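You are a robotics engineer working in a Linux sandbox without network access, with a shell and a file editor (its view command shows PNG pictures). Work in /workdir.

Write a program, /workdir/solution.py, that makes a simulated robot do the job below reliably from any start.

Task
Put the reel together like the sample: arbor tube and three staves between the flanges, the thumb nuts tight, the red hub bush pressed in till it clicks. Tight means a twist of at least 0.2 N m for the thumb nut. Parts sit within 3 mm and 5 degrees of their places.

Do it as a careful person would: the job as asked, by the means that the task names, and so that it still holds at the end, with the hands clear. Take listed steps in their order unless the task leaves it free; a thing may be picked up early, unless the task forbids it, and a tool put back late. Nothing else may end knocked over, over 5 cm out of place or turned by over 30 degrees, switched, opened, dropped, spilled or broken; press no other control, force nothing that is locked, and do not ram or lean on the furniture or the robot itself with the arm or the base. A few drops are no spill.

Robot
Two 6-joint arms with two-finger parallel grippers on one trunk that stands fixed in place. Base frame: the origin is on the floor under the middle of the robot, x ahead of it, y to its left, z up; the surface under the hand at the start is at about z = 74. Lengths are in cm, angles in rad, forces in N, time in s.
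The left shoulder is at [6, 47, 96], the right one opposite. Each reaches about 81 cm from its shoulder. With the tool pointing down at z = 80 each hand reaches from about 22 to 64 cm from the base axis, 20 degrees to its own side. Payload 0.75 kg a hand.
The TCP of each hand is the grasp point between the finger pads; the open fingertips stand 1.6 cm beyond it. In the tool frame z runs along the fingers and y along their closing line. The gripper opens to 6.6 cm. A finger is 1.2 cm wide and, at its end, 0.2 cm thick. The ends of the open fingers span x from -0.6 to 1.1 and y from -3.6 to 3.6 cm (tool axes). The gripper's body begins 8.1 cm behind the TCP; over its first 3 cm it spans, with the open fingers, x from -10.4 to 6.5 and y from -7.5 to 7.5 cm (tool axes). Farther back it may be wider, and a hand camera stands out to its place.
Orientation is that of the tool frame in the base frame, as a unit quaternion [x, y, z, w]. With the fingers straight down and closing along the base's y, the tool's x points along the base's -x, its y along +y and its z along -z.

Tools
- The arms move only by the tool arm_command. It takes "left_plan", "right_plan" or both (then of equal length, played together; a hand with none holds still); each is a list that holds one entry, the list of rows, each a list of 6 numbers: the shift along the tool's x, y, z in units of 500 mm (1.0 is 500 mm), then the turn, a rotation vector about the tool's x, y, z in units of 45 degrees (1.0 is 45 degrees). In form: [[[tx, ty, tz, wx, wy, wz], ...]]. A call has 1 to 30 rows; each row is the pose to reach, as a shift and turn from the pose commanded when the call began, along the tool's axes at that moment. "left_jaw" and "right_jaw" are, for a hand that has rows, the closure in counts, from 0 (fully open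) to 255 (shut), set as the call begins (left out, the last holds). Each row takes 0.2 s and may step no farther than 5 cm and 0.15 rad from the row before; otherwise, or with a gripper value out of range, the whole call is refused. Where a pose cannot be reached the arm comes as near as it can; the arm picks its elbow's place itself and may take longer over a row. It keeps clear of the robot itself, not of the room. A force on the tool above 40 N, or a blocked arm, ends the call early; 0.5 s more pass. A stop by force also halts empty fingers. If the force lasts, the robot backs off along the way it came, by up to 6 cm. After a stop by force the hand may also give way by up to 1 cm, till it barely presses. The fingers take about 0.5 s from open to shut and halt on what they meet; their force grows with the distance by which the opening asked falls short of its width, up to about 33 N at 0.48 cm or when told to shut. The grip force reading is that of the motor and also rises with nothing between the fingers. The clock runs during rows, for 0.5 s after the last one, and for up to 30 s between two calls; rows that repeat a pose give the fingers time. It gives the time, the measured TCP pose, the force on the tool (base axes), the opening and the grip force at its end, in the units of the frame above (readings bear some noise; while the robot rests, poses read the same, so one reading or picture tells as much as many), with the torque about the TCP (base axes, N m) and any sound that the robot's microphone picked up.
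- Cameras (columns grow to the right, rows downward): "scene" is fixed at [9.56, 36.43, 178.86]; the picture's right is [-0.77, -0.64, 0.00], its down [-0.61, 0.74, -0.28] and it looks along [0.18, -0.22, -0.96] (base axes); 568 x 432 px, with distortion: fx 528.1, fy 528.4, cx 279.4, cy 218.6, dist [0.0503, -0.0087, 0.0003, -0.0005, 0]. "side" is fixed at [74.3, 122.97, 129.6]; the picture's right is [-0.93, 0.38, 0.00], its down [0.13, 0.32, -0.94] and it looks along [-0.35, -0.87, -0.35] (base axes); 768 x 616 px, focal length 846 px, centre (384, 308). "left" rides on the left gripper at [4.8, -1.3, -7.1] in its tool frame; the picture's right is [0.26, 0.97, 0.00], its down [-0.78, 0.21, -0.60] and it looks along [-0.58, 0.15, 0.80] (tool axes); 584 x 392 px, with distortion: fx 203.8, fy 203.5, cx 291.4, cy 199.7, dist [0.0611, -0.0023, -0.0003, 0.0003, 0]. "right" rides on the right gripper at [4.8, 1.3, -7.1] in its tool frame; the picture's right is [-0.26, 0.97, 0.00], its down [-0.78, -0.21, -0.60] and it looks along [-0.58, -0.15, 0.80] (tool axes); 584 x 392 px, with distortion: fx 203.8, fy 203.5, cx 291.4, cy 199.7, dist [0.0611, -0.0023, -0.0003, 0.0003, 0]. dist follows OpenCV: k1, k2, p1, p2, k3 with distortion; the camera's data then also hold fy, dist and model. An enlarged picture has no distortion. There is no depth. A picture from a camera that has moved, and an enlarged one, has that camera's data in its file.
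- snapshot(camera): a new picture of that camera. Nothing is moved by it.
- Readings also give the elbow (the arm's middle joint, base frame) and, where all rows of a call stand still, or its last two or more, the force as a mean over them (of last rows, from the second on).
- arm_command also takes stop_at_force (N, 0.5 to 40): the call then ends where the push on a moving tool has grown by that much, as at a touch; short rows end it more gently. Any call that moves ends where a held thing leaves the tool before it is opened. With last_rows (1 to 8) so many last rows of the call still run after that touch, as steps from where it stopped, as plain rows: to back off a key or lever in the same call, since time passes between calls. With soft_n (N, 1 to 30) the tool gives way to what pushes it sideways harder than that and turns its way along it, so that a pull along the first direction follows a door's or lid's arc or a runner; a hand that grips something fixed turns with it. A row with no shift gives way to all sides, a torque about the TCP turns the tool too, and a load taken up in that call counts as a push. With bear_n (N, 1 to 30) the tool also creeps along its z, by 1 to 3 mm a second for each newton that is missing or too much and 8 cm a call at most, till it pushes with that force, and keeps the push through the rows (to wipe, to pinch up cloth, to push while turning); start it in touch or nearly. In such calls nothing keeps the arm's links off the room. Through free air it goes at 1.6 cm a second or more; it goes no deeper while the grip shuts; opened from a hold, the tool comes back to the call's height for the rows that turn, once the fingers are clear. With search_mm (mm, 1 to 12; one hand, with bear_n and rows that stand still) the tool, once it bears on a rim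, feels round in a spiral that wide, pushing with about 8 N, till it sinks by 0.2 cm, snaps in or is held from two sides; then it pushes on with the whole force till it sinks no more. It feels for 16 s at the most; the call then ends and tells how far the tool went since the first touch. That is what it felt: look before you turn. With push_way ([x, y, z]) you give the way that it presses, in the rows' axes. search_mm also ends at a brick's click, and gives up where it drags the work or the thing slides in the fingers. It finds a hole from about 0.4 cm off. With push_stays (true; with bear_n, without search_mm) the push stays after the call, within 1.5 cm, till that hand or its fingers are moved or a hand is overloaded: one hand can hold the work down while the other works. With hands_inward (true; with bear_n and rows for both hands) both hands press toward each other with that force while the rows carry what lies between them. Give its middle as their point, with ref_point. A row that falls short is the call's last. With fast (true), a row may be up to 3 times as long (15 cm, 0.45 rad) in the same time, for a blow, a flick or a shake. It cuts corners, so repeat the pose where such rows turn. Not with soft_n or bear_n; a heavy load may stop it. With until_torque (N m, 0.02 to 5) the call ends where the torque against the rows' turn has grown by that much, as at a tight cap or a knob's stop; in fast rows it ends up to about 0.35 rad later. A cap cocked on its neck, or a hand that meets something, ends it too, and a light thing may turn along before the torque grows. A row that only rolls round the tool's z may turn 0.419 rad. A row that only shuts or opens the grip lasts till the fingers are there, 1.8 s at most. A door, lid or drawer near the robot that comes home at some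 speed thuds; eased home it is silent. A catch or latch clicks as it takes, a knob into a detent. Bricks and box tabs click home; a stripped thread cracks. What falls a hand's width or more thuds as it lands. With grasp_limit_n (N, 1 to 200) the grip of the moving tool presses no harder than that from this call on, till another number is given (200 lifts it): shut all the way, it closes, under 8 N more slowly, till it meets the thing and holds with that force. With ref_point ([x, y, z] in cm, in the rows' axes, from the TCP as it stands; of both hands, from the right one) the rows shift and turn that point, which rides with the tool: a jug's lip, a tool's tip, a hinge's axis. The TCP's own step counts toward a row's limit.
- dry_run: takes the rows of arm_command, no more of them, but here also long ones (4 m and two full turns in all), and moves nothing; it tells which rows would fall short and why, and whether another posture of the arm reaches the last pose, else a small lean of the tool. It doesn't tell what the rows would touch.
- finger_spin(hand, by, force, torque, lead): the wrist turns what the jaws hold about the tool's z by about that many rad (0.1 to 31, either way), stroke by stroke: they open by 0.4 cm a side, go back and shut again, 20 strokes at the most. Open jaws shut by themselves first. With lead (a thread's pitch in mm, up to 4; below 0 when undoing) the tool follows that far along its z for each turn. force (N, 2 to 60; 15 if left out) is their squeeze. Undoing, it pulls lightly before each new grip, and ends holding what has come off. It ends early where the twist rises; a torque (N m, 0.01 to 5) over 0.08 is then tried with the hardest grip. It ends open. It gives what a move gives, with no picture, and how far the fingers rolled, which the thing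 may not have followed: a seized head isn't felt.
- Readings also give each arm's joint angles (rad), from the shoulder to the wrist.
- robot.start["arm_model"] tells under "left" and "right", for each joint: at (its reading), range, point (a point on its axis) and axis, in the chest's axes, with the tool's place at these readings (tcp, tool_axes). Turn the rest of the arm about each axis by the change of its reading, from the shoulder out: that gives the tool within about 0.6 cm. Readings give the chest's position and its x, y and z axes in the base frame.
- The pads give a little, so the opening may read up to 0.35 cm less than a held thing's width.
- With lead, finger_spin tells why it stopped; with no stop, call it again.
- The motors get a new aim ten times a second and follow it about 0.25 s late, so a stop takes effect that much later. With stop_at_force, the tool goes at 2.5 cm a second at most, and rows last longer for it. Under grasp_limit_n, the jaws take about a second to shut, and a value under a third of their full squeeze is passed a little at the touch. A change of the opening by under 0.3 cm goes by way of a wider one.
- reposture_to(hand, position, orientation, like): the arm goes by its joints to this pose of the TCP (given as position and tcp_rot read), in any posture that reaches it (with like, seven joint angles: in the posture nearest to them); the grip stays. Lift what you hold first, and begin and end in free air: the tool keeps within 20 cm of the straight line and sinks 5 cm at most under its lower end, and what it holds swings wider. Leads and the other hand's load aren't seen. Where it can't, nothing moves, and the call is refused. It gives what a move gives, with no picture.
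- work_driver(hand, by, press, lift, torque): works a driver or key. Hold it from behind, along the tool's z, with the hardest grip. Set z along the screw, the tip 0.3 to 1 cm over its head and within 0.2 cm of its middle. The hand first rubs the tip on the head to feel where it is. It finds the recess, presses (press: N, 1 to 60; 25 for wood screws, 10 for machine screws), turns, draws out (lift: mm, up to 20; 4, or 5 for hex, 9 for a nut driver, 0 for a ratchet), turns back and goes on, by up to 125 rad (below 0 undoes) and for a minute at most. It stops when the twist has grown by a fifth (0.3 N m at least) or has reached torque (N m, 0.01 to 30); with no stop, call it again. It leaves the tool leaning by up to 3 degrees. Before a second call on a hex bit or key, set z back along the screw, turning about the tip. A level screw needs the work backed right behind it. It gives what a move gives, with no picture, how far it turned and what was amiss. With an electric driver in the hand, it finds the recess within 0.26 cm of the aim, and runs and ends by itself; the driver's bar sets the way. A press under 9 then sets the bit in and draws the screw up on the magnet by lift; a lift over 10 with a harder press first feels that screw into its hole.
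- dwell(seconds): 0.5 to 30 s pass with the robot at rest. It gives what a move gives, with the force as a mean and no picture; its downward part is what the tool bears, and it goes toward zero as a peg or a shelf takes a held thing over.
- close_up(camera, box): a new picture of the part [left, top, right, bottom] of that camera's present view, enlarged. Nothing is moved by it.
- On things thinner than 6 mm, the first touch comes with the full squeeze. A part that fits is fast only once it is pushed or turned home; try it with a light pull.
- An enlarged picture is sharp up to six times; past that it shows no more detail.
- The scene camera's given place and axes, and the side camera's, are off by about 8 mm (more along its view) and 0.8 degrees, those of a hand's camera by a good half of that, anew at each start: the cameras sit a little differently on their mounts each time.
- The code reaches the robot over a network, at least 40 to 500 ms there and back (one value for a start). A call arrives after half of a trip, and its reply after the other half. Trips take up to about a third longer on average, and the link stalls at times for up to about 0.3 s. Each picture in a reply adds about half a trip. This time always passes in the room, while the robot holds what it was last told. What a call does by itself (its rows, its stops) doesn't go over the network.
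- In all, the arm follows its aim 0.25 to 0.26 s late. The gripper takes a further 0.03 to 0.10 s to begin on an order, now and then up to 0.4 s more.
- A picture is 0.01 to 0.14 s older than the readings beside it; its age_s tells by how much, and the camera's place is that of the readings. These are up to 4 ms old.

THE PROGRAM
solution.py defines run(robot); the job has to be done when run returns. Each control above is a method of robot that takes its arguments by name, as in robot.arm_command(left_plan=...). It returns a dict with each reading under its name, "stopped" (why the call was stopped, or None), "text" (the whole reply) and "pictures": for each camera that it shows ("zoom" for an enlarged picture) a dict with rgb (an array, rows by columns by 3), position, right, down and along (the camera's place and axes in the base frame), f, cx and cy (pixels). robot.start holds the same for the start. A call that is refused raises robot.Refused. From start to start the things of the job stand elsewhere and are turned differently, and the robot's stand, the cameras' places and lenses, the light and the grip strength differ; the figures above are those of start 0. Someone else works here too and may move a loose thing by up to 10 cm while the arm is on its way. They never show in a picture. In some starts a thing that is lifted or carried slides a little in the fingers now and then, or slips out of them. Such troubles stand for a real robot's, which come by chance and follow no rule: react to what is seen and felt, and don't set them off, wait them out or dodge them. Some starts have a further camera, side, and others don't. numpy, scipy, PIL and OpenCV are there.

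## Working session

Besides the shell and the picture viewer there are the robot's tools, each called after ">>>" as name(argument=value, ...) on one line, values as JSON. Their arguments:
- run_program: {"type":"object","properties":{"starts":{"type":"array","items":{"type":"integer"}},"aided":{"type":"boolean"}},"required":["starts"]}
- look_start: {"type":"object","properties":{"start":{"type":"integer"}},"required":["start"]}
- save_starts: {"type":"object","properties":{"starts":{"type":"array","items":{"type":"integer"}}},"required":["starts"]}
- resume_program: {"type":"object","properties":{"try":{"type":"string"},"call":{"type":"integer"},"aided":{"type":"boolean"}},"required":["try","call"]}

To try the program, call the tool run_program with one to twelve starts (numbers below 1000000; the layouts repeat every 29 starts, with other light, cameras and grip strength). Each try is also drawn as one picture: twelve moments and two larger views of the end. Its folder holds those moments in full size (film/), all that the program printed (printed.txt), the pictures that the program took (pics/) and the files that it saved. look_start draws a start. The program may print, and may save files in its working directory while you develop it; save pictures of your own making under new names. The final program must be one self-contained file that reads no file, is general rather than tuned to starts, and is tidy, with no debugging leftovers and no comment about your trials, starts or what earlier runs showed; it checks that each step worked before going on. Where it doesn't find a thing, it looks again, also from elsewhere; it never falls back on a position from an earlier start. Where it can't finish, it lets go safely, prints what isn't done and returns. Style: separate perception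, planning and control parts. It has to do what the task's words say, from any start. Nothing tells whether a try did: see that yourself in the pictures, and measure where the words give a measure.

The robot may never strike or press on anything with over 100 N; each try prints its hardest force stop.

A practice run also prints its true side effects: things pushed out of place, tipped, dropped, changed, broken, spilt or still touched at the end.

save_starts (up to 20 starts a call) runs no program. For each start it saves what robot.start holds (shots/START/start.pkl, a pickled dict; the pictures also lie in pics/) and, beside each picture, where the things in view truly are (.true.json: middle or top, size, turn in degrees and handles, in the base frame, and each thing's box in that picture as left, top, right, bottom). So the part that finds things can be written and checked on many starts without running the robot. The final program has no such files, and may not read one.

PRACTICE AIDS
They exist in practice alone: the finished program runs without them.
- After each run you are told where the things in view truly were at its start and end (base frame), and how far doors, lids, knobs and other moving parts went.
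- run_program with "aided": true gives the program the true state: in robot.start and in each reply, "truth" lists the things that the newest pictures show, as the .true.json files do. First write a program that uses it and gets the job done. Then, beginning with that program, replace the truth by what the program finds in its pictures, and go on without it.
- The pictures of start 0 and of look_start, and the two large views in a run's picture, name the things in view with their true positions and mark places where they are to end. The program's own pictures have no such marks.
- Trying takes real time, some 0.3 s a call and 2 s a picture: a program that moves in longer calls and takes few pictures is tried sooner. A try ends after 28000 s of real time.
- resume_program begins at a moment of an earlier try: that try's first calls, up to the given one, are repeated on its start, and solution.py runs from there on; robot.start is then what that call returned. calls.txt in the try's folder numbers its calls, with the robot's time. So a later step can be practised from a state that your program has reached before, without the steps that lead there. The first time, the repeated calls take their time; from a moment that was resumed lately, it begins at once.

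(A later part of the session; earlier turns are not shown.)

```bash
cd /workdir && cat src/a_geometry.py src/b_shapes.py src/c_fitting.py
```

```text
"""Assembles the cable reel: tube, staves, upper flange, thumb nuts and hub bush.

Lengths are in cm, angles in rad, forces in N.  A pose is a 4 x 4 matrix.
"""
import itertools
import math
from collections import namedtuple

import cv2
import numpy as np
from scipy.optimize import least_squares
from scipy.spatial.transform import Rotation

# ======================================================================
# Geometry
# ======================================================================

UP = np.array([0.0, 0.0, 1.0])
THIRD = 2 * math.pi / 3


def rot(vector):
    return cv2.Rodrigues(np.asarray(vector, float))[0]


def rotvec(matrix):
    return Rotation.from_matrix(matrix[:3, :3]).as_rotvec()


def pose(position=(0, 0, 0), rotation=None):
    result = np.eye(4)
    result[:3, 3] = position
    if rotation is not None:
        result[:3, :3] = rotation
    return result


def upright(x, y, z, yaw=0.0):
    return pose((x, y, z), rot(UP * yaw))


def inv(frame):
    return pose(-frame[:3, :3].T @ frame[:3, 3], frame[:3, :3].T)


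def apply(frame, points):
    return np.asarray(points, float) @ frame[:3, :3].T + frame[:3, 3]


def shifted(frame, shift):
    return pose(frame[:3, 3] + shift, frame[:3, :3])


def raised(frame, height):
    return shifted(frame, UP * height)


def gap(goal, now):
    """Shift and turn, in base axes, that lead from one pose to another."""
    return np.r_[goal[:3, 3] - now[:3, 3], rotvec(goal[:3, :3] @ now[:3, :3].T)]


def between(start, end, share):
    step = gap(end, start) * share
    return pose(start[:3, 3] + step[:3], rot(step[3:]) @ start[:3, :3])


def squared_up(matrix):
    left, _, right = np.linalg.svd(matrix)
    return left @ right


def norm(vector):
    return float(np.linalg.norm(vector))


def unit(vectors):
    vectors = np.asarray(vectors, float)
    return vectors / np.maximum(np.linalg.norm(vectors, axis=-1, keepdims=True), 1e-12)


def wrap(angle, period=2 * math.pi):
    return (angle + period / 2) % period - period / 2


def heading(angle):
    return np.array([math.cos(angle), math.sin(angle), 0.0])


def bearing(vector):
    return math.atan2(vector[1], vector[0])


def yaw_of(frame):
    return bearing(frame[:3, 0])


def tilt_of(frame):
    return math.acos(np.clip(frame[2, 2], -1, 1))
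from a_geometry import *
# ======================================================================
# Shapes of the parts
# ======================================================================


class Lathe:
    """A solid of revolution about a vertical axis, or a sector of one.

    The profile lists (radius, height, crease) counter-clockwise; crease is the weight of the
    corner as an edge where both its faces are seen.
    """

    def __init__(self, material, profile, at=(0, 0), half_span=None, weight=1.0):
        self.material, self.half_span, self.weight = material, half_span, weight
        self.at = np.array([at[0], at[1], 0.0])
        profile = np.array(profile, float)
        self.corners, self.crease = profile[:, :2], profile[:, 2]
        self.sides = np.roll(self.corners, -1, 0) - self.corners
        self.normals = unit(self.sides[:, ::-1] * [1, -1])

    def edges(self, eye, spacing):
        """Rows of point, tangent, outward direction, weight, is-outline and corner number."""
        eye = eye - self.at
        rows = self._circles(eye, spacing) + self._uprights(eye, spacing)
        rows = np.concatenate(rows) if rows else np.zeros((0, 12))
        rows[:, :3] += self.at
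        rows[:, 9] *= self.weight
        return rows

    def _circles(self, eye, spacing):
        rows = []
        half = self.half_span or math.pi
        for i, (radius, height) in enumerate(self.corners):
            if radius == 0:
                continue
            count = int(np.clip(2 * half * radius / spacing, 12, 260))
            angle = ((np.arange(count) + 0.5) / count * 2 - 1) * half
            out = np.c_[np.cos(angle), np.sin(angle), np.zeros(count)]
            sight = np.c_[out @ eye - radius, np.full(count, eye[2] - height)]
            before, after = self.normals[i - 1], self.normals[i]
            seen_before, seen_after = sight @ before > 0, sight @ after > 0
            convex = before[0] * after[1] - before[1] * after[0] > 0
            outline = (seen_before != seen_after) & convex
            weight = np.where(outline, 1.0, self.crease[i] * (seen_before & seen_after))
            away = unit(before + after)
            rows.append(np.c_[out * radius + UP * height, np.cross(UP, out), out * away[0] + UP * away[1],
                              weight, outline, np.full(count, i)][weight > 0])
        return rows

    def _uprights(self, eye, spacing):
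        rows = []
        distance = math.hypot(eye[0], eye[1])
        for i, ((radius, height), (step, rise)) in enumerate(zip(self.corners, self.sides)):
            if step != 0 or radius == 0:
                continue
            lines = []
            if rise > 0 and distance > radius:
                for sign in (-1, 1):
                    angle = wrap(bearing(eye) + sign * math.acos(radius / distance))
                    if abs(angle) < (self.half_span or 4):
                        lines.append((heading(angle), heading(angle)))
            for sign in (-1, 1) if self.half_span else ():
                out = heading(sign * self.half_span)
                face, end = out * np.sign(rise), np.cross(UP, out) * sign
                sight = eye - out * radius
                if (sight @ face > 0) != (sight @ end > 0):
                    lines.append((out, unit(face + end)))
            steep = distance / max(norm(eye - UP * height), 1e-6)
            count = int(np.clip(abs(rise) * steep / spacing, 1, 40))
            for out, away in lines:
                points = out * radius + np.outer(height + rise * (np.arange(count) + 0.5) / count, UP)
                rows.append(np.c_[points, np.tile(np.r_[UP, away, 1, 1, 100 + i], (count, 1))])
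        return rows

    def hides(self, eye, points):
        """Tells for each point whether this solid lies between it and the eye."""
        start, ray = points - self.at, eye - points
        flat = np.maximum((ray[:, :2] ** 2).sum(1), 1e-9)
        lean = (start[:, :2] * ray[:, :2]).sum(1)
        off = (start[:, :2] ** 2).sum(1)
        nearest = np.clip(-lean / flat, 0, 1)
        close = off + 2 * lean * nearest + flat * nearest ** 2 < self.corners[:, 0].max() ** 2
        hidden = np.zeros(len(points), bool)
        if not close.any():
            return hidden
        start, ray = start[close], ray[close]
        flat, lean, off = flat[close, None], lean[close, None], off[close, None]
        (r0, z0), (dr, dz) = self.corners.T, self.sides.T
        base, slope = r0 * dz + dr * (start[:, 2:] - z0), dr * ray[:, 2:]
        a, b, c = flat * dz ** 2 - slope ** 2, lean * dz ** 2 - base * slope, off * dz ** 2 - base ** 2
        with np.errstate(invalid="ignore", divide="ignore"):
            root = np.sqrt(np.where(dz == 0, 0, b * b - a * c))
            for t in ((-b + root) / a, (-b - root) / a):
                x, y, z = (start[:, k:k + 1] + t * ray[:, k:k + 1] for k in range(3))
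                share = np.where(dz == 0, (np.hypot(x, y) - r0) / dr, (z - z0) / dz)
                hit = (t > 0) & (t < 1) & (share >= 0) & (share <= 1)
                if self.half_span:
                    hit &= np.abs(np.arctan2(y, x)) < self.half_span
                hidden[close] |= hit.any(1)
        return hidden

    def distance(self, points):
        """How far points lie outside the ring, or sector of a ring, that bounds this solid."""
        points = points - self.at
        radius, past = np.hypot(points[:, 0], points[:, 1]), 0.0
        if self.half_span:
            past = np.maximum(np.abs(np.arctan2(points[:, 1], points[:, 0])) - self.half_span, 0)
        section = np.c_[radius * np.cos(past), points[:, 2]]
        outside = section - np.clip(section, self.corners.min(0), self.corners.max(0))
        return np.sqrt((outside ** 2).sum(1) + (radius * np.sin(past)) ** 2)


class Shape:
    """A rigid part.  Its period is the turn about z that leaves it the same (0 for any turn)."""

    def __init__(self, name, solids, radius, height, period):
        self.name, self.solids, self.radius, self.height, self.period = name, solids, radius, height, period
        self.middle = UP * solids[0].corners[:, 1].max() / 2
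        self.material = solids[0].material
        self.hull = np.array([solid.at + heading(angle) * r + UP * z for solid in solids for r, z in solid.corners
                              for angle in np.linspace(-1, 1, 17) * (solid.half_span or math.pi)])

    def edges(self, eye, spacing):
        rows = [solid.edges(eye, spacing) for solid in self.solids]
        return np.concatenate([np.c_[part, np.full(len(part), MATERIALS.index(solid.material)), np.full(len(part), i)]
                               for i, (solid, part) in enumerate(zip(self.solids, rows))])

    def hides(self, eye, points):
        return np.any([solid.hides(eye, points) for solid in self.solids], axis=0)

    def distance(self, points):
        return np.min([solid.distance(points) for solid in self.solids], axis=0)


class Hole(Lathe):
    """The rim of a hole in a plate: it gives edges but hides nothing."""

    def __init__(self, radius, height, at):
        super().__init__("wood", [(radius, height, 1), (radius, height - 0.01, 0), (0, height - 0.01, 0)], at)
        self.normals = np.array([[-1.0, 0], [0, -1], [0, 1]])

    def edges(self, eye, spacing):
        rows = super().edges(eye, spacing / 2)
        return rows[rows[:, 11] == 0]

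    def hides(self, eye, points):
        return np.zeros(len(points), bool)


def sleeve(inner, outer, low, high, chamfer, crease=0.5):
    c = chamfer
    return [(inner + c, low, crease), (outer - c, low, 0), (outer, low + c, crease), (outer, high - c, crease),
            (outer - c, high, 0), (inner + c, high, 0), (inner, high - c, crease), (inner, low + c, 0)]


MATERIALS = ("wood", "black", "steel", "card", "brass", "red")
BLACK = MATERIALS.index("black")
TABLE = 74.0
PLATE = 0.9
ROD_CIRCLE = 5.0
ROD_TOP = 9.2
RECESS_FLOOR = 0.5
RODS = [heading(k * THIRD) * ROD_CIRCLE for k in range(3)]
ON_PLATE = PLATE + 0.015

LOWER = Shape("lower flange", [
    Lathe("wood", [(1.2, 0, 0), (9.9, 0, 0), (10, 0.08, 0), (10, 0.8, 0.5), (9.9, PLATE, 0), (1.95, PLATE, 0.5),
                   (1.95, RECESS_FLOOR, 0), (1.3, RECESS_FLOOR, 0), (1.2, 0.4, 0.5)]),
    Lathe("black", [(6.33, ON_PLATE, 0), (6.73, ON_PLATE, 0), (6.73, 1.18, 0), (6.33, 1.18, 0)]),
    *[Lathe("steel", [(0, ON_PLATE, 0), (0.28, ON_PLATE, 0), (0.28, 9.1, 0), (0.19, ROD_TOP, 0.5), (0, ROD_TOP, 0)], rod)
      for rod in RODS]], 10.0, ROD_TOP, THIRD)
UPPER = Shape("upper flange", [
    Lathe("wood", [(1.9, 0, 0), (10, 0, 0), (10, PLATE, 0.7), (1.9, PLATE, 0)]),
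    Lathe("steel", [(1.55, ON_PLATE, 0), (2.25, ON_PLATE, 0), (2.25, 2.4, 0.5), (2.15, 2.5, 0), (1.65, 2.5, 0),
                    (1.55, 2.4, 0.5)]),
    *[Hole(0.37, PLATE, rod) for rod in RODS]], 10.0, 2.5, THIRD)
TUBE = Shape("arbor tube", [Lathe("card", sleeve(1.45, 1.8, 0, 7.3, 0.1))], 1.8, 7.3, 0)
STAVE = Shape("stave", [
    Lathe("black", [(5.8, 0.01, 0), (6.2, 0.01, 0), (6.2, 5.99, 0.7), (5.8, 5.99, 0.7)], (-ROD_CIRCLE, 0),
          math.radians(58.5)),
    Lathe("black", sleeve(0.36, 0.85, 0, 6, 0.15))], 5.7, 6.0, 2 * math.pi)
NUT = Shape("thumb nut", [
    Lathe("brass", [(0.43, 0, 0), (0.7, 0, 0), (0.8, 0.1, 0), (0.8, 1.2, 0), (1.17, 1.2, 0), (1.275, 1.28, 0),
                    (1.275, 2.4, 0.5), (1.18, 2.5, 0), (0.43, 2.5, 0.5), (0.33, 2.4, 0), (0.33, 0.1, 0)])], 1.3, 2.5, 0)
BUSH = Shape("hub bush", [
    Lathe("red", [(1.2, 0, 0), (1.4, 0, 0), (1.5, 0.1, 0), (1.5, 1.4, 0), (2.15, 1.4, 0), (2.15, 2.3, 0.5),
                  (2.05, 2.4, 0), (1.3, 2.4, 0), (1.2, 2.3, 0.5)])], 2.15, 2.4, 0)
from b_shapes import *
# ======================================================================
# Perception: fitting shapes to the edges in pictures
# ======================================================================


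class Picture:
    """An undistorted picture with its lens data and the camera pose that came with it."""

    def __init__(self, data):
        self.rgb = np.ascontiguousarray(data["rgb"], np.uint8)
        self.f = float(data["f"])
        self.centre = np.array([data["cx"], data["cy"]], float) - 0.5
        self.size = np.array(self.rgb.shape[1::-1])
        self.given = pose(data["position"], squared_up(np.c_[data["right"], data["down"], data["along"]]))
        self.pose = self.given
        self.tones = cv2.GaussianBlur(np.log(self.rgb.astype(np.float32) + 40), (0, 0), 0.8)
        self.covered = np.zeros(self.rgb.shape[:2], bool)
        self._edge_maps = None

    def project(self, points):
        return points[..., :2] / np.maximum(points[..., 2:], 0.05) * self.f + self.centre

    def rays(self, pixels):
        flat = (np.asarray(pixels, float) - self.centre) / self.f
        return np.concatenate([flat, np.ones_like(flat[..., :1])], -1)

    def pixels_of(self, points):
        return self.project(apply(inv(self.pose), points))

    def pixels_per_cm(self, point):
        return self.f / max(apply(inv(self.pose), point)[2], 3.0)

    def point_at(self, pixel, height):
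        ray = self.pose[:3, :3] @ self.rays(pixel)
        return self.pose[:3, 3] + ray * (height - self.pose[2, 3]) / min(ray[2], -0.01)

    def shows(self, pixels, margin=3):
        inside = np.all((pixels >= margin) & (pixels <= self.size - 1 - margin), axis=-1)
        column, row = np.clip(np.rint(pixels), 0, self.size - 1).astype(int).T
        return inside & ~self.covered[row, column]

    def sample(self, pixels):
        return cv2.remap(self.tones, pixels.astype(np.float32), None, cv2.INTER_LINEAR, borderMode=cv2.BORDER_REPLICATE)

    def edge_maps(self, pad=120):
        """Padded half-size maps of nearness to an edge, one for each of twelve directions."""
        if self._edge_maps is None:
            right, down = (cv2.Sobel(self.tones, -1, *order) / 8 for order in ((1, 0), (0, 1)))
            steps = [contrast(right * math.cos(k * math.pi / 12) + down * math.sin(k * math.pi / 12)) for k in range(12)]
            self._edge_maps = []
            for k in range(12):
                size = np.maximum(steps[k] - 1.5 * steps[k - 6] - 0.012, 0) * ~self.covered
                near = cv2.GaussianBlur(cv2.dilate(size / (size + 0.04), np.ones((3, 3))), (0, 0), 1.5)
                self._edge_maps.append(np.pad(near[::2, ::2], pad))
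        return self._edge_maps, pad


class Unknown:
    """A pose to be estimated, with the spread of its guess along and about its own axes."""

    def __init__(self, guess, shift=0.0, turn=0.0, covariance=0.0):
        self.guess, self.value = guess.copy(), guess.copy()
        self.covariance = np.diag(np.r_[np.ones(3) * shift, np.ones(3) * turn] ** 2 + 1e-10) + covariance
        self.stiffness = np.linalg.inv(self.covariance)
        self.free = self.covariance.max() > 1e-9

    def change(self):
        change = inv(self.guess) @ self.value
        return np.r_[change[:3, 3], rotvec(change)]

    def doubt(self):
        return np.sqrt(np.diag(self.covariance))


def chained(chain):
    result = np.eye(4)
    for link in chain:
        result = result @ link.value
    return result


class Sighting:
    """One shape in one picture.  Camera and shape are placed by chains of poses from a common frame."""

    CANDIDATES = 4

    def __init__(self, picture, camera, shape, place, used=True):
        self.picture, self.camera, self.shape, self.place, self.used = picture, camera, shape, place, used
        self.edges = np.zeros((0, 14))
        self.miss = np.zeros(0)

    def in_camera(self):
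        return inv(chained(self.camera)) @ chained(self.place)

    def trace(self, others, pitch=5.0, margin=3):
        """Samples the edges that the camera should see."""
        frame = self.in_camera()
        eye = inv(frame)[:3, 3]
        edges = self.shape.edges(eye, pitch * norm(eye - self.shape.middle) / self.picture.f)
        points = apply(frame, edges[:, :3] + 0.012 * edges[:, 6:9])
        keep = (points[:, 2] > 0.5) & self.picture.shows(self.picture.project(points), margin)
        edges, points = edges[keep], points[keep]
        for other in others:
            if other.picture is self.picture and len(edges):
                back = inv(other.in_camera())
                keep = ~other.shape.hides(back[:3, 3], apply(back, points))
                edges, points = edges[keep], points[keep]
        self.edges = edges
        self.pixels, self.across = self.outline(frame)

    def outline(self, frame):
        """Pixels of the sampled edges, and their normals pointing out of the shape."""
        pixels, ahead, outside = (self.picture.project(apply(frame, self.edges[:, :3] + step))
                                  for step in (0, 0.01 * self.edges[:, 3:6], 0.01 * self.edges[:, 6:9]))
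        across = unit((ahead - pixels)[:, ::-1] * [1, -1])
        return pixels, across * np.where(((outside - pixels) * across).sum(1) < 0, -1, 1)[:, None]

    def search(self, reach):
        """Finds the strongest steps in tone across each sampled edge."""
        offsets = np.arange(-reach - 2, reach + 2.01, 1.0)
        line = self.pixels[:, None] + offsets[:, None] * self.across[:, None]
        along = 1.5 * self.across[:, None, ::-1] * [1, -1]
        left, middle, right = (self.picture.sample(line + k * along) for k in (-1, 0, 1))
        tones = (left + middle + right) / 3
        step = (tones[:, 2:] - tones[:, :-2]) / 2
        size = contrast(step)
        sideways = contrast((right - left)[:, 1:-1] / 3)
        low, peak, high = size[:, :-2], size[:, 1:-1], size[:, 2:]
        found = (peak > low) & (peak >= high) & (peak > 0.018) & (peak > 1.5 * sideways[:, 1:-1])
        worth = found * peak / (peak + 0.06) * self.plausible(step[:, 1:-1])
        where = offsets[2:-2] + 0.5 * (high - low) / np.maximum(2 * peak - low - high, 1e-6) * found
        best = np.argsort(-worth, axis=1)[:, :self.CANDIDATES]
        self.worth = np.take_along_axis(worth, best, 1)
        self.where = np.take_along_axis(where, best, 1)

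    def plausible(self, step):
        """Weighs steps by whether they go the way they should where the material ends."""
        expected = LEAVING[self.edges[:, 12].astype(int)] * self.edges[:, 10:11]
        return np.where((step * expected[:, None]).sum(2) < -0.004, 0.15, 1.0)

    def match(self, scale):
        """Residuals in pixels and weights of the candidates that suit the present poses best."""
        moved = ((self.picture.project(apply(self.in_camera(), self.edges[:, :3])) - self.pixels) * self.across).sum(1)
        miss = self.where - moved[:, None]
        weight = self.worth / (1 + (miss / scale) ** 2) ** 2
        best = weight.argmax(1)[:, None]
        self.weight = np.take_along_axis(weight, best, 1)[:, 0] * self.edges[:, 9]
        self.miss = np.where(self.weight > 0, np.take_along_axis(miss, best, 1)[:, 0], 99.0)

    def slopes(self):
        """For each free pose in the chains: how the edges move across themselves as it changes."""
        points = apply(self.in_camera(), self.edges[:, :3])
        pull = np.c_[self.across, -(self.across * points[:, :2]).sum(1) / points[:, 2]] * self.picture.f / points[:, 2:]
        for sign, chain in ((-1, self.camera), (1, self.place)):
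            for i, link in enumerate(chain):
                if link.free:
                    back = inv(chained(chain[:i + 1])) @ chained(self.camera)
                    local = pull @ back[:3, :3].T
                    yield link, sign * np.c_[local, np.cross(apply(back, points), local)]

    def tolerance(self):
        """How far, in pixels, a true edge may lie from the model's."""
        return 0.9 + 0.02 * self.picture.f / norm(apply(self.in_camera(), self.shape.middle))

    def agreement(self):
        """The share of the expected edges that the picture bears out."""
        if len(self.miss) < 8:
            return 0.0
        return float(np.average(np.abs(self.miss) < 1.3 * self.tolerance(), weights=self.edges[:, 9]))


LEAVING = np.array([{"wood": (-1, 0.5, 0.5), "black": (0.3, 0.3, 0.3), "red": (-1, 1, 0)}.get(name, (0, 0, 0))
                    for name in MATERIALS])


def contrast(step):
    """Size of a step in log tones; a change of hue counts for more than one of brightness."""
    grey = step.mean(-1)
    return np.sqrt(grey ** 2 + 2.5 * ((step - grey[..., None]) ** 2).sum(-1))


def free_links(sightings):
    return list({id(link): link for s in sightings for link in s.camera + s.place if link.free}.values())


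def traced(sightings, pitch=4.0):
    """Those of the sightings that are to be fitted and have edges in view."""
    for sighting in sightings:
        sighting.miss = np.zeros(0)
        if sighting.used:
            sighting.trace(sightings, pitch)
    return [sighting for sighting in sightings if sighting.used and len(sighting.edges)]


def improve(active, links, slack):
    """One robust Gauss-Newton step on the free poses."""
    slot = {id(link): slice(6 * i, 6 * i + 6) for i, link in enumerate(links)}
    matrix, vector = np.zeros((6 * len(links),) * 2), np.zeros(6 * len(links))
    for sighting in active:
        scale = max(slack, sighting.tolerance())
        sighting.match(scale)
        rows = np.zeros((len(sighting.edges), len(vector)))
        for link, slope in sighting.slopes():
            rows[:, slot[id(link)]] += slope
        weighted = rows.T * sighting.weight / scale ** 2
        matrix += weighted @ rows
        vector += weighted @ sighting.miss
    for link in links:
        own = slot[id(link)]
        matrix[own, own] += link.stiffness
        vector[own] -= link.stiffness @ link.change()
    covariance = np.linalg.inv(matrix)
    change = covariance @ vector
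    for link in links:
        own = slot[id(link)]
        link.value = link.value @ pose(change[own][:3], rot(change[own][3:]))
        link.covariance = covariance[own, own]


def fit(sightings, reaches=(10, 5, 3)):
    """Moves the free poses till the shapes' edges lie on those in the pictures."""
    links = free_links(sightings)
    for reach in reaches:
        active = traced(sightings)
        for sighting in active:
            sighting.search(int(reach + sighting.tolerance()))
        for share in (0.6, 0.45, 0.3, 0.22, 0.15) if links else ():
            improve(active, links, share * reach)
        for sighting in active:
            sighting.match(sighting.tolerance())


def support(sightings):
    """The share of all the sightings' edges that the pictures bear out."""
    counts = np.array([len(sighting.miss) for sighting in sightings])
    return float(counts @ [sighting.agreement() for sighting in sightings] / (counts.sum() + 10))


def best_shifts(active, radius, count):
    """Scores and pixel shifts at which the traced edges of one picture meet the most edges."""
    maps, pad = active[0].picture.edge_maps()
    pixels, across = (np.concatenate([getattr(s, name) for s in active]) for name in ("pixels", "across"))
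    weights = np.concatenate([s.edges[:, 9] for s in active])
    directions = np.rint(np.arctan2(across[:, 1], across[:, 0]) / math.pi * len(maps)).astype(int) % len(maps)
    half = int(min(radius / 2, pad - 1))
    score = np.zeros((2 * half + 1,) * 2, np.float32)
    for (column, row), direction, weight in zip(np.rint(pixels / 2).astype(int) + pad, directions, weights):
        score += np.float32(weight) * maps[direction][row - half:row + half + 1, column - half:column + half + 1]
    score /= weights.sum() + 5
    found = []
    for _ in range(count):
        row, column = np.unravel_index(score.argmax(), score.shape)
        found.append((float(score[row, column]), 2.0 * np.array([column - half, row - half])))
        score[max(row - 3, 0):row + 4, max(column - 3, 0):column + 4] = -1
    return found


def slide(active, links, shift):
    """Changes the free poses so that the traced edges move by a shift in pixels."""
    for sighting in active:
        sighting.where, sighting.worth = (sighting.across @ shift)[:, None], np.ones((len(sighting.edges), 1))
    for slack in (max(norm(shift), 4), max(norm(shift) / 3, 4), 4):
        improve(active, links, slack)


def merit(sightings):
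    """A finer measure than support, to choose among rival fits."""
    active = [sighting for sighting in sightings if len(sighting.miss)]
    return sum(s.weight.sum() for s in active) / (sum(s.edges[:, 9].sum() for s in active) + 20)


def seek(sightings, link, radius, turns=((0, 0, 0),), reaches=(10, 6, 3), starts=3):
    """Fits sightings in one picture from a rough guess of one pose.

    Each turn of that pose is tried at all shifts within a radius in pixels, and the best are fitted.
    """
    links = free_links(sightings)

    def state():
        return [each.value for each in links]

    def restore(values):
        for each, value in zip(links, values):
            each.value = value

    trials, first, middle = [], state(), link.value
    for turn in turns:
        link.value = middle @ pose(rotation=rot(turn))
        active = traced(sightings)
        if active:
            trials += [(score, shift, state()) for score, shift in best_shifts(active, radius, 2)]
    fits = []
    for _, shift, values in sorted(trials, key=lambda trial: -trial[0])[:starts] + [(0, np.zeros(2), first)]:
        restore(values)
        slide(traced(sightings), links, shift)
        fit(sightings, reaches)
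        fits.append((merit(sightings), state()))
    restore(max(fits, key=lambda result: result[0])[1])
    fit(sightings, (3,))
    return support(sightings)


def fan(axis, extent, step):
    """Turns about an axis, either way."""
    count = round(extent / step)
    return [np.asarray(axis) * step * k for k in range(-count, count + 1)]
```

```bash
cd /workdir && cat src/d_hand.py src/e_finding.py
```

```text
from c_fitting import *
# ======================================================================
# Model of the arms and hands
# ======================================================================

JOINTS = [0, 1, 3, 4, 5, 6]
FULL_OPENING = 6.6
REACH_MARGIN = 1.3
POINTING_DOWN = np.diag([-1.0, 1.0, -1.0])
PINCH = np.array([0.3, 0.0, 1.3])
TIPS = np.array([0.0, 0.0, 1.58])

# One finger in the tool frame, with y counted from its pad.
FINGER_OUTLINE = np.array([(1.23, 1.1, -0.5), (0.81, 0.156, 1.62), (0.825, 0, 1.575), (-0.16, 0, 1.55), (-2.19, 0.57, -4)])
FINGER_WEDGE = np.array([(0.82, 0, 1.58), (0.82, 0.16, 1.58), (-0.17, 0, 1.58), (-0.17, 0.16, 1.58),
                         (2, 0.6, -4.5), (2, 2.85, -4.5), (-2.4, 0.6, -4.5), (-2.4, 2.85, -4.5)])
FINGER_ROOT = np.array([(x, y, z) for y in (0.55, 2.95) for x, z in
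                        ((1.6, -3), (2.35, -3.9), (2.75, -4.4), (2.85, -5), (2.5, -6.4), (-2.4, -4.5), (-3.4, -7.3), (-3, -9.5))])
HAND_BODY = np.array([(x, y, -8.1) for x in np.linspace(-10.4, 6.5, 8) for y in np.linspace(-7.5, 7.5, 7)]
                     + [(x, y, z) for x, z in ((4, -6.3), (6, -7), (-14, -11)) for y in (-2.5, 0, 2.5)])


class Trouble(Exception):
    """A step did not work out."""


def both_fingers(points, opening):
    return [(points + [0, opening / 2, 0]) * [1, side, 1] for side in (1, -1)]


def hand_points(opening):
    """Points on the outside of the hand, in the tool frame."""
    tip, base = FINGER_WEDGE[:4], FINGER_WEDGE[4:]
    corners = np.concatenate([tip + (base - tip) * share for share in np.linspace(0, 1, 9)])
    finger = np.r_[corners, (corners[1::4] + corners[3::4]) / 2, FINGER_ROOT]
    return np.concatenate(both_fingers(finger, opening) + [HAND_BODY])


def tool_pose(point, azimuth, lean=0.0, held_at=PINCH):
    """The tool over a point, with its camera facing the azimuth and its fingers leaning that way."""
    turn = rot(UP * azimuth) @ rot((0, -lean, 0)) @ POINTING_DOWN
    return pose(point - turn @ held_at, turn)


def azimuth_of(tool):
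    return bearing(np.cross(tool[:3, 1], UP))


class Fingers:
    """The outline of both fingers as their own camera sees it."""

    middle = np.zeros(3)

    def __init__(self, opening):
        self.outlines = both_fingers(FINGER_OUTLINE, opening)

    def edges(self, eye, spacing):
        rows = []
        for outline in self.outlines:
            for start, end in zip(outline, outline[1:]):
                away = unit(np.cross(end - start, start - eye))
                away *= np.sign(away @ (start - outline.mean(0)))
                count = int(norm(np.cross(end - start, unit(start - eye))) / spacing)
                rows += [np.r_[start + (end - start) * (k + 0.5) / count, unit(end - start), away, 1, 1, 0, BLACK, 0]
                         for k in range(count)]
        return np.array(rows)

    def hides(self, eye, points):
        return np.zeros(len(points), bool)


class Linkage:
    """Kinematics of one arm: the model that the robot gives, with offsets of its joints and its base."""

    def __init__(self, model, chest):
        self.at, self.limits = np.array(model["at"])[JOINTS], np.array(model["range"])[JOINTS]
        self.points = apply(chest, np.array(model["point"])[JOINTS])
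        self.axes = unit(np.array(model["axis"])[JOINTS] @ chest[:3, :3].T)
        self.tool = chest @ pose(model["tcp"], squared_up(np.array(model["tool_axes"]).T))
        self.offsets, self.base = np.zeros(6), np.zeros(3)
        self.shoulder = self.points[1]
        self.stretch = norm(self.points[2] - self.points[1]) + norm(self.points[4] - self.points[2])
        self.hand_length = norm(self.tool[:3, 3] - self.points[4])

    def frames(self, joints):
        """The tool's pose, and a point on and the direction of each joint's axis."""
        turn, shift = np.eye(3), self.base
        points, axes = np.empty((6, 3)), np.empty((6, 3))
        for i, angle in enumerate(joints + self.offsets - self.at):
            points[i], axes[i] = turn @ self.points[i] + shift, turn @ self.axes[i]
            turn = turn @ rot(self.axes[i] * angle)
            shift = points[i] - turn @ self.points[i]
        return pose(shift, turn) @ self.tool, points, axes

    def forward(self, joints):
        return self.frames(joints)[0]

    def jacobian(self, joints, point=(0, 0, 0)):
        tool, points, axes = self.frames(joints)
        return tool, np.r_[np.cross(axes, apply(tool, point) - points).T, axes.T]

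    def to_wrist(self, tool):
        return tool[:3, 3] - self.hand_length * tool[:3, 2] - self.shoulder - self.base

    def slack(self, tool):
        """How much farther the wrist could well be from the shoulder."""
        return self.stretch - REACH_MARGIN - norm(self.to_wrist(tool))

    def drawn_in(self, tool):
        """The pose, moved level toward the shoulder as far as is needed to reach it."""
        wrist = self.to_wrist(tool)
        allowed = math.sqrt((self.stretch - REACH_MARGIN + 0.4) ** 2 - wrist[2] ** 2)
        return shifted(tool, -heading(bearing(wrist)) * max(norm(wrist[:2]) - allowed, 0))

    def rough_posture(self, tool):
        wrist = self.to_wrist(tool)
        waist = bearing(wrist)
        elbow = 2 * math.acos(min(norm(wrist) / self.stretch, 1)) + 0.2
        shoulder = math.atan2(norm(wrist[:2]), wrist[2]) - elbow / 2
        pitch = math.pi - math.atan2(tool[:3, 2] @ heading(waist), -tool[2, 2]) - shoulder - elbow
        mirror = np.sign(self.axes[0, 2])
        return np.array([mirror * waist, shoulder, elbow, 0, pitch, mirror * wrap(waist - azimuth_of(tool))])

    def inverse(self, goal, seed=None):
        joints = self.rough_posture(goal) if seed is None else seed.copy()
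        for _ in range(40):
            tool, jacobian = self.jacobian(joints)
            step = np.linalg.solve(jacobian.T @ jacobian + 1e-6 * np.eye(6), jacobian.T @ gap(goal, tool))
            joints += step * min(1, 0.3 / max(np.abs(step).max(), 1e-9))
            if np.abs(step).max() < 1e-3:
                if self.allows(joints, 0.03):
                    return joints
                break
        raise Trouble("a pose is out of reach")

    def allows(self, joints, margin):
        return bool(np.all((joints > self.limits[:, 0] + margin) & (joints < self.limits[:, 1] - margin)))

    def reaches(self, tool):
        """Tells whether a pose can be taken with room to spare."""
        if self.slack(tool) < 0:
            return False
        try:
            joints = self.inverse(tool)
        except Trouble:
            return False
        folded = norm(self.to_wrist(tool)) < 36 and abs(joints[5]) > 1.9
        return self.allows(joints, 0.2) and joints[4] > 0.35 and not folded

    def burden(self, joints):
        """Rough torques on the joints in N m: from the arm's own weight, and from 1 N at the tool."""
        tool, points, axes = self.frames(joints)
        places = np.array([(points[1] + points[2]) / 2, points[2], points[3], points[4], points[5], tool[:3, 3]])
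        levers = ((places[None] - points[:, None]) * np.cross(axes, UP)[:, None]).sum(2) / 100
        carried = np.arange(5) >= np.array([0, 0, 2, 4, 4, 5])[:, None]
        return (levers[:, :5] * carried) @ [4, 6, 4, 2, 7], levers[:, 5]
from d_hand import *
# ======================================================================
# Perception: finding parts
# ======================================================================


class Part:
    """A part and what is known of it: it lies loose, is in a hand (grip) or is on the reel (seat)."""

    def __init__(self, shape, place):
        self.shape, self.pose = shape, place
        self.hand = self.grip = self.seat = None

    @property
    def centre(self):
        return apply(self.pose, self.shape.middle)

    @property
    def loose(self):
        return self.grip is None and self.seat is None


class Colours:
    """Masks of the pixels that may show the table and each material."""

    def __init__(self, picture):
        red, green, blue = np.moveaxis(picture.tones, 2, 0)
        greenness, warmth = green - (red + blue) / 2, red - blue
        greenish = (greenness > 0.04) & (green > red + 0.03) & (np.abs(warmth) < 0.15)
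        if greenish.sum() < 100:
            greenish = ~picture.covered
        warmth = warmth - np.clip(np.median(warmth[greenish]), -0.1, 0.1)
        light = green - np.median(green[greenish])
        self.table = (greenness > 0.55 * np.median(greenness[greenish])) & (np.abs(warmth) < 0.1) & (light > -0.6)
        ruddy = (red - green > 0.2) & (red - green > 2.2 * (green - blue))
        warm = (warmth > 0.14) & ~ruddy
        masks = {"red": ruddy, "wood": warm & (light > -0.3), "black": (light < -0.28) & ~warm & ~ruddy,
                 "card": warm & (red - green > 0.06), "brass": warm | ((light > 0.2) & ~self.table & ~ruddy)}
        self.masks = {name: mask & ~picture.covered for name, mask in masks.items()}


def opened(mask, size):
    size = max(int(size), 1) | 1
    return cv2.morphologyEx(mask.astype(np.uint8), cv2.MORPH_OPEN,
                            cv2.getStructuringElement(cv2.MORPH_ELLIPSE, (size, size))) > 0


def filled_hull(mask):
    """The convex hull of a mask's large patches."""
    _, labels, stats, _ = cv2.connectedComponentsWithStats(opened(mask, 7).astype(np.uint8))
    result = np.zeros(mask.shape, np.uint8)
    if len(stats) > 1:
        large = 1 + np.flatnonzero(stats[1:, -1] > 0.2 * stats[1:, -1].max())
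        cv2.fillConvexPoly(result, cv2.convexHull(cv2.findNonZero(np.isin(labels, large).astype(np.uint8))), 1)
    return result > 0


def share_in(mask, picture, pixels):
    column, row = np.rint(pixels[picture.shows(pixels, 0)]).astype(int).T
    return mask[row, column].sum() / (len(row) + 1)


def likeness(sighting, colours):
    """How well edges and colour bear out a fitted shape, from 0 to 1."""
    if len(sighting.miss) < 12:
        return 0.0
    pixels, across = sighting.outline(sighting.in_camera())
    rim = (sighting.edges[:, 10] > 0) & (sighting.edges[:, 12] == MATERIALS.index(sighting.shape.material))
    coloured = share_in(colours.masks[sighting.shape.material], sighting.picture, (pixels - 2.5 * across)[rim])
    return support([sighting]) * min(1.0, coloured / 0.6)


def bystanders(picture, parts):
    """Sightings that only serve to hide what lies behind them."""
    return [Sighting(picture, [Unknown(picture.pose)], part.shape, [Unknown(part.pose)], used=False) for part in parts]


def resting_sighting(picture, shape, place, rise=0.3):
    """A sighting of a part that may slide and turn on the table."""
    foot = pose(apply(place, shape.middle))
    turns = shape.period or abs(place[2, 2]) < 0.99
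    slide_link = Unknown(foot, (2, 2, rise), (0.004, 0.004, 0.3 if turns else 0))
    return Sighting(picture, [Unknown(picture.pose)], shape, [slide_link, Unknown(inv(foot) @ place)])


def standing_poses(shape):
    return [upright(0, 0, TABLE, yaw) for yaw in np.arange(0, shape.period or 0.1, math.radians(8))]


def best_match(picture, shape, spot, stances, others):
    """Likeness and pose of the best fit of a shape near a spot, over its ways to rest."""
    radius = picture.pixels_per_cm(spot) * np.clip(0.6 * shape.radius, 2.0, 4.0)
    around = bystanders(picture, [part for part in others if norm(part.centre - spot) < part.shape.radius + 14])
    trials = []
    for stance in stances:
        middle = apply(stance, shape.middle)
        place = shifted(stance, picture.point_at(picture.pixels_of(spot), middle[2]) - middle)
        sighting = resting_sighting(picture, shape, place, 0.008 * norm(picture.pose[:3, 3] - spot))
        if traced([sighting]):
            trials.append((*best_shifts([sighting], radius, 1)[0], sighting))
    best, colours = (0.0, None), Colours(picture)
    for _, shift, sighting in sorted(trials, key=lambda trial: -trial[0])[:3]:
        slide([sighting], free_links([sighting]), shift)
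        fit([sighting] + around, (9, 5, 3))
        best = max(best, (likeness(sighting, colours), settled(sighting)), key=lambda match: match[0])
    return best


def settled(sighting):
    """The fitted pose of a resting part, moved along the line of sight onto its proper height."""
    link, picture = sighting.place[0], sighting.picture
    middle = picture.point_at(picture.pixels_of(link.value[:3, 3]), link.guess[2, 3])
    return upright(*middle, yaw_of(link.value)) @ sighting.place[1].value


def erase(mask, picture, part):
    corners = cv2.convexHull(np.clip(picture.pixels_of(apply(part.pose, part.shape.hull)), -5000, 5000).astype(np.int32))
    cv2.fillConvexPoly(mask, corners, 0)
    cv2.polylines(mask, [corners], True, 0, 5)


def discs(colours, scale):
    """A mask for each large wooden disc in a picture."""
    wood = opened(~opened(~opened(colours.masks["wood"], 1.5 * scale), 7 * scale), 7 * scale)
    count, labels = cv2.connectedComponents(wood.astype(np.uint8))
    return [cv2.dilate((labels == label).astype(np.uint8), np.ones((5, 5))) > 0 for label in range(1, count)
            if colours.table[labels == label].mean() < 0.2]


def find(camera, overview, shape, count, known, stances=None):
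    """Up to so many parts of a shape, other than the known ones, that a camera shows on the table."""
    colours = Colours(overview)
    scale = overview.f / (overview.pose[2, 3] - TABLE)
    mask = colours.masks[shape.material] & filled_hull(colours.table)
    for disc in discs(colours, scale):
        is_sample = (colours.masks["red"] & disc).sum() > 6 * scale ** 2
        if is_sample or shape.material in ("card", "brass"):
            mask &= ~disc
    mask = mask.astype(np.float32)
    for part in known:
        erase(mask, overview, part)
    found = []
    for _ in range(count + 5):
        density = cv2.GaussianBlur(mask, (0, 0), 0.45 * shape.radius * scale)
        if len(found) == count or density.max() < 0.04:
            break
        pixel = np.unravel_index(density.argmax(), density.shape)[::-1]
        cv2.circle(mask, tuple(map(int, pixel)), int(max(0.8 * shape.radius, 2) * scale), 0, -1)
        spot = overview.point_at(pixel, TABLE + (1 if shape.material == "wood" else shape.height / 2))
        picture = camera.shoot(spot, max(shape.radius + 5, 9))
        score, place = best_match(picture, shape, spot, stances or standing_poses(shape), known + found)
        if score > 0.52 and overview.shows(overview.pixels_of(place[None, :3, 3]))[0]:
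            found.append(Part(shape, place))
            erase(mask, overview, found[-1])
        say('find', shape.name, spot.round(), round(score, 2))
    return found
```

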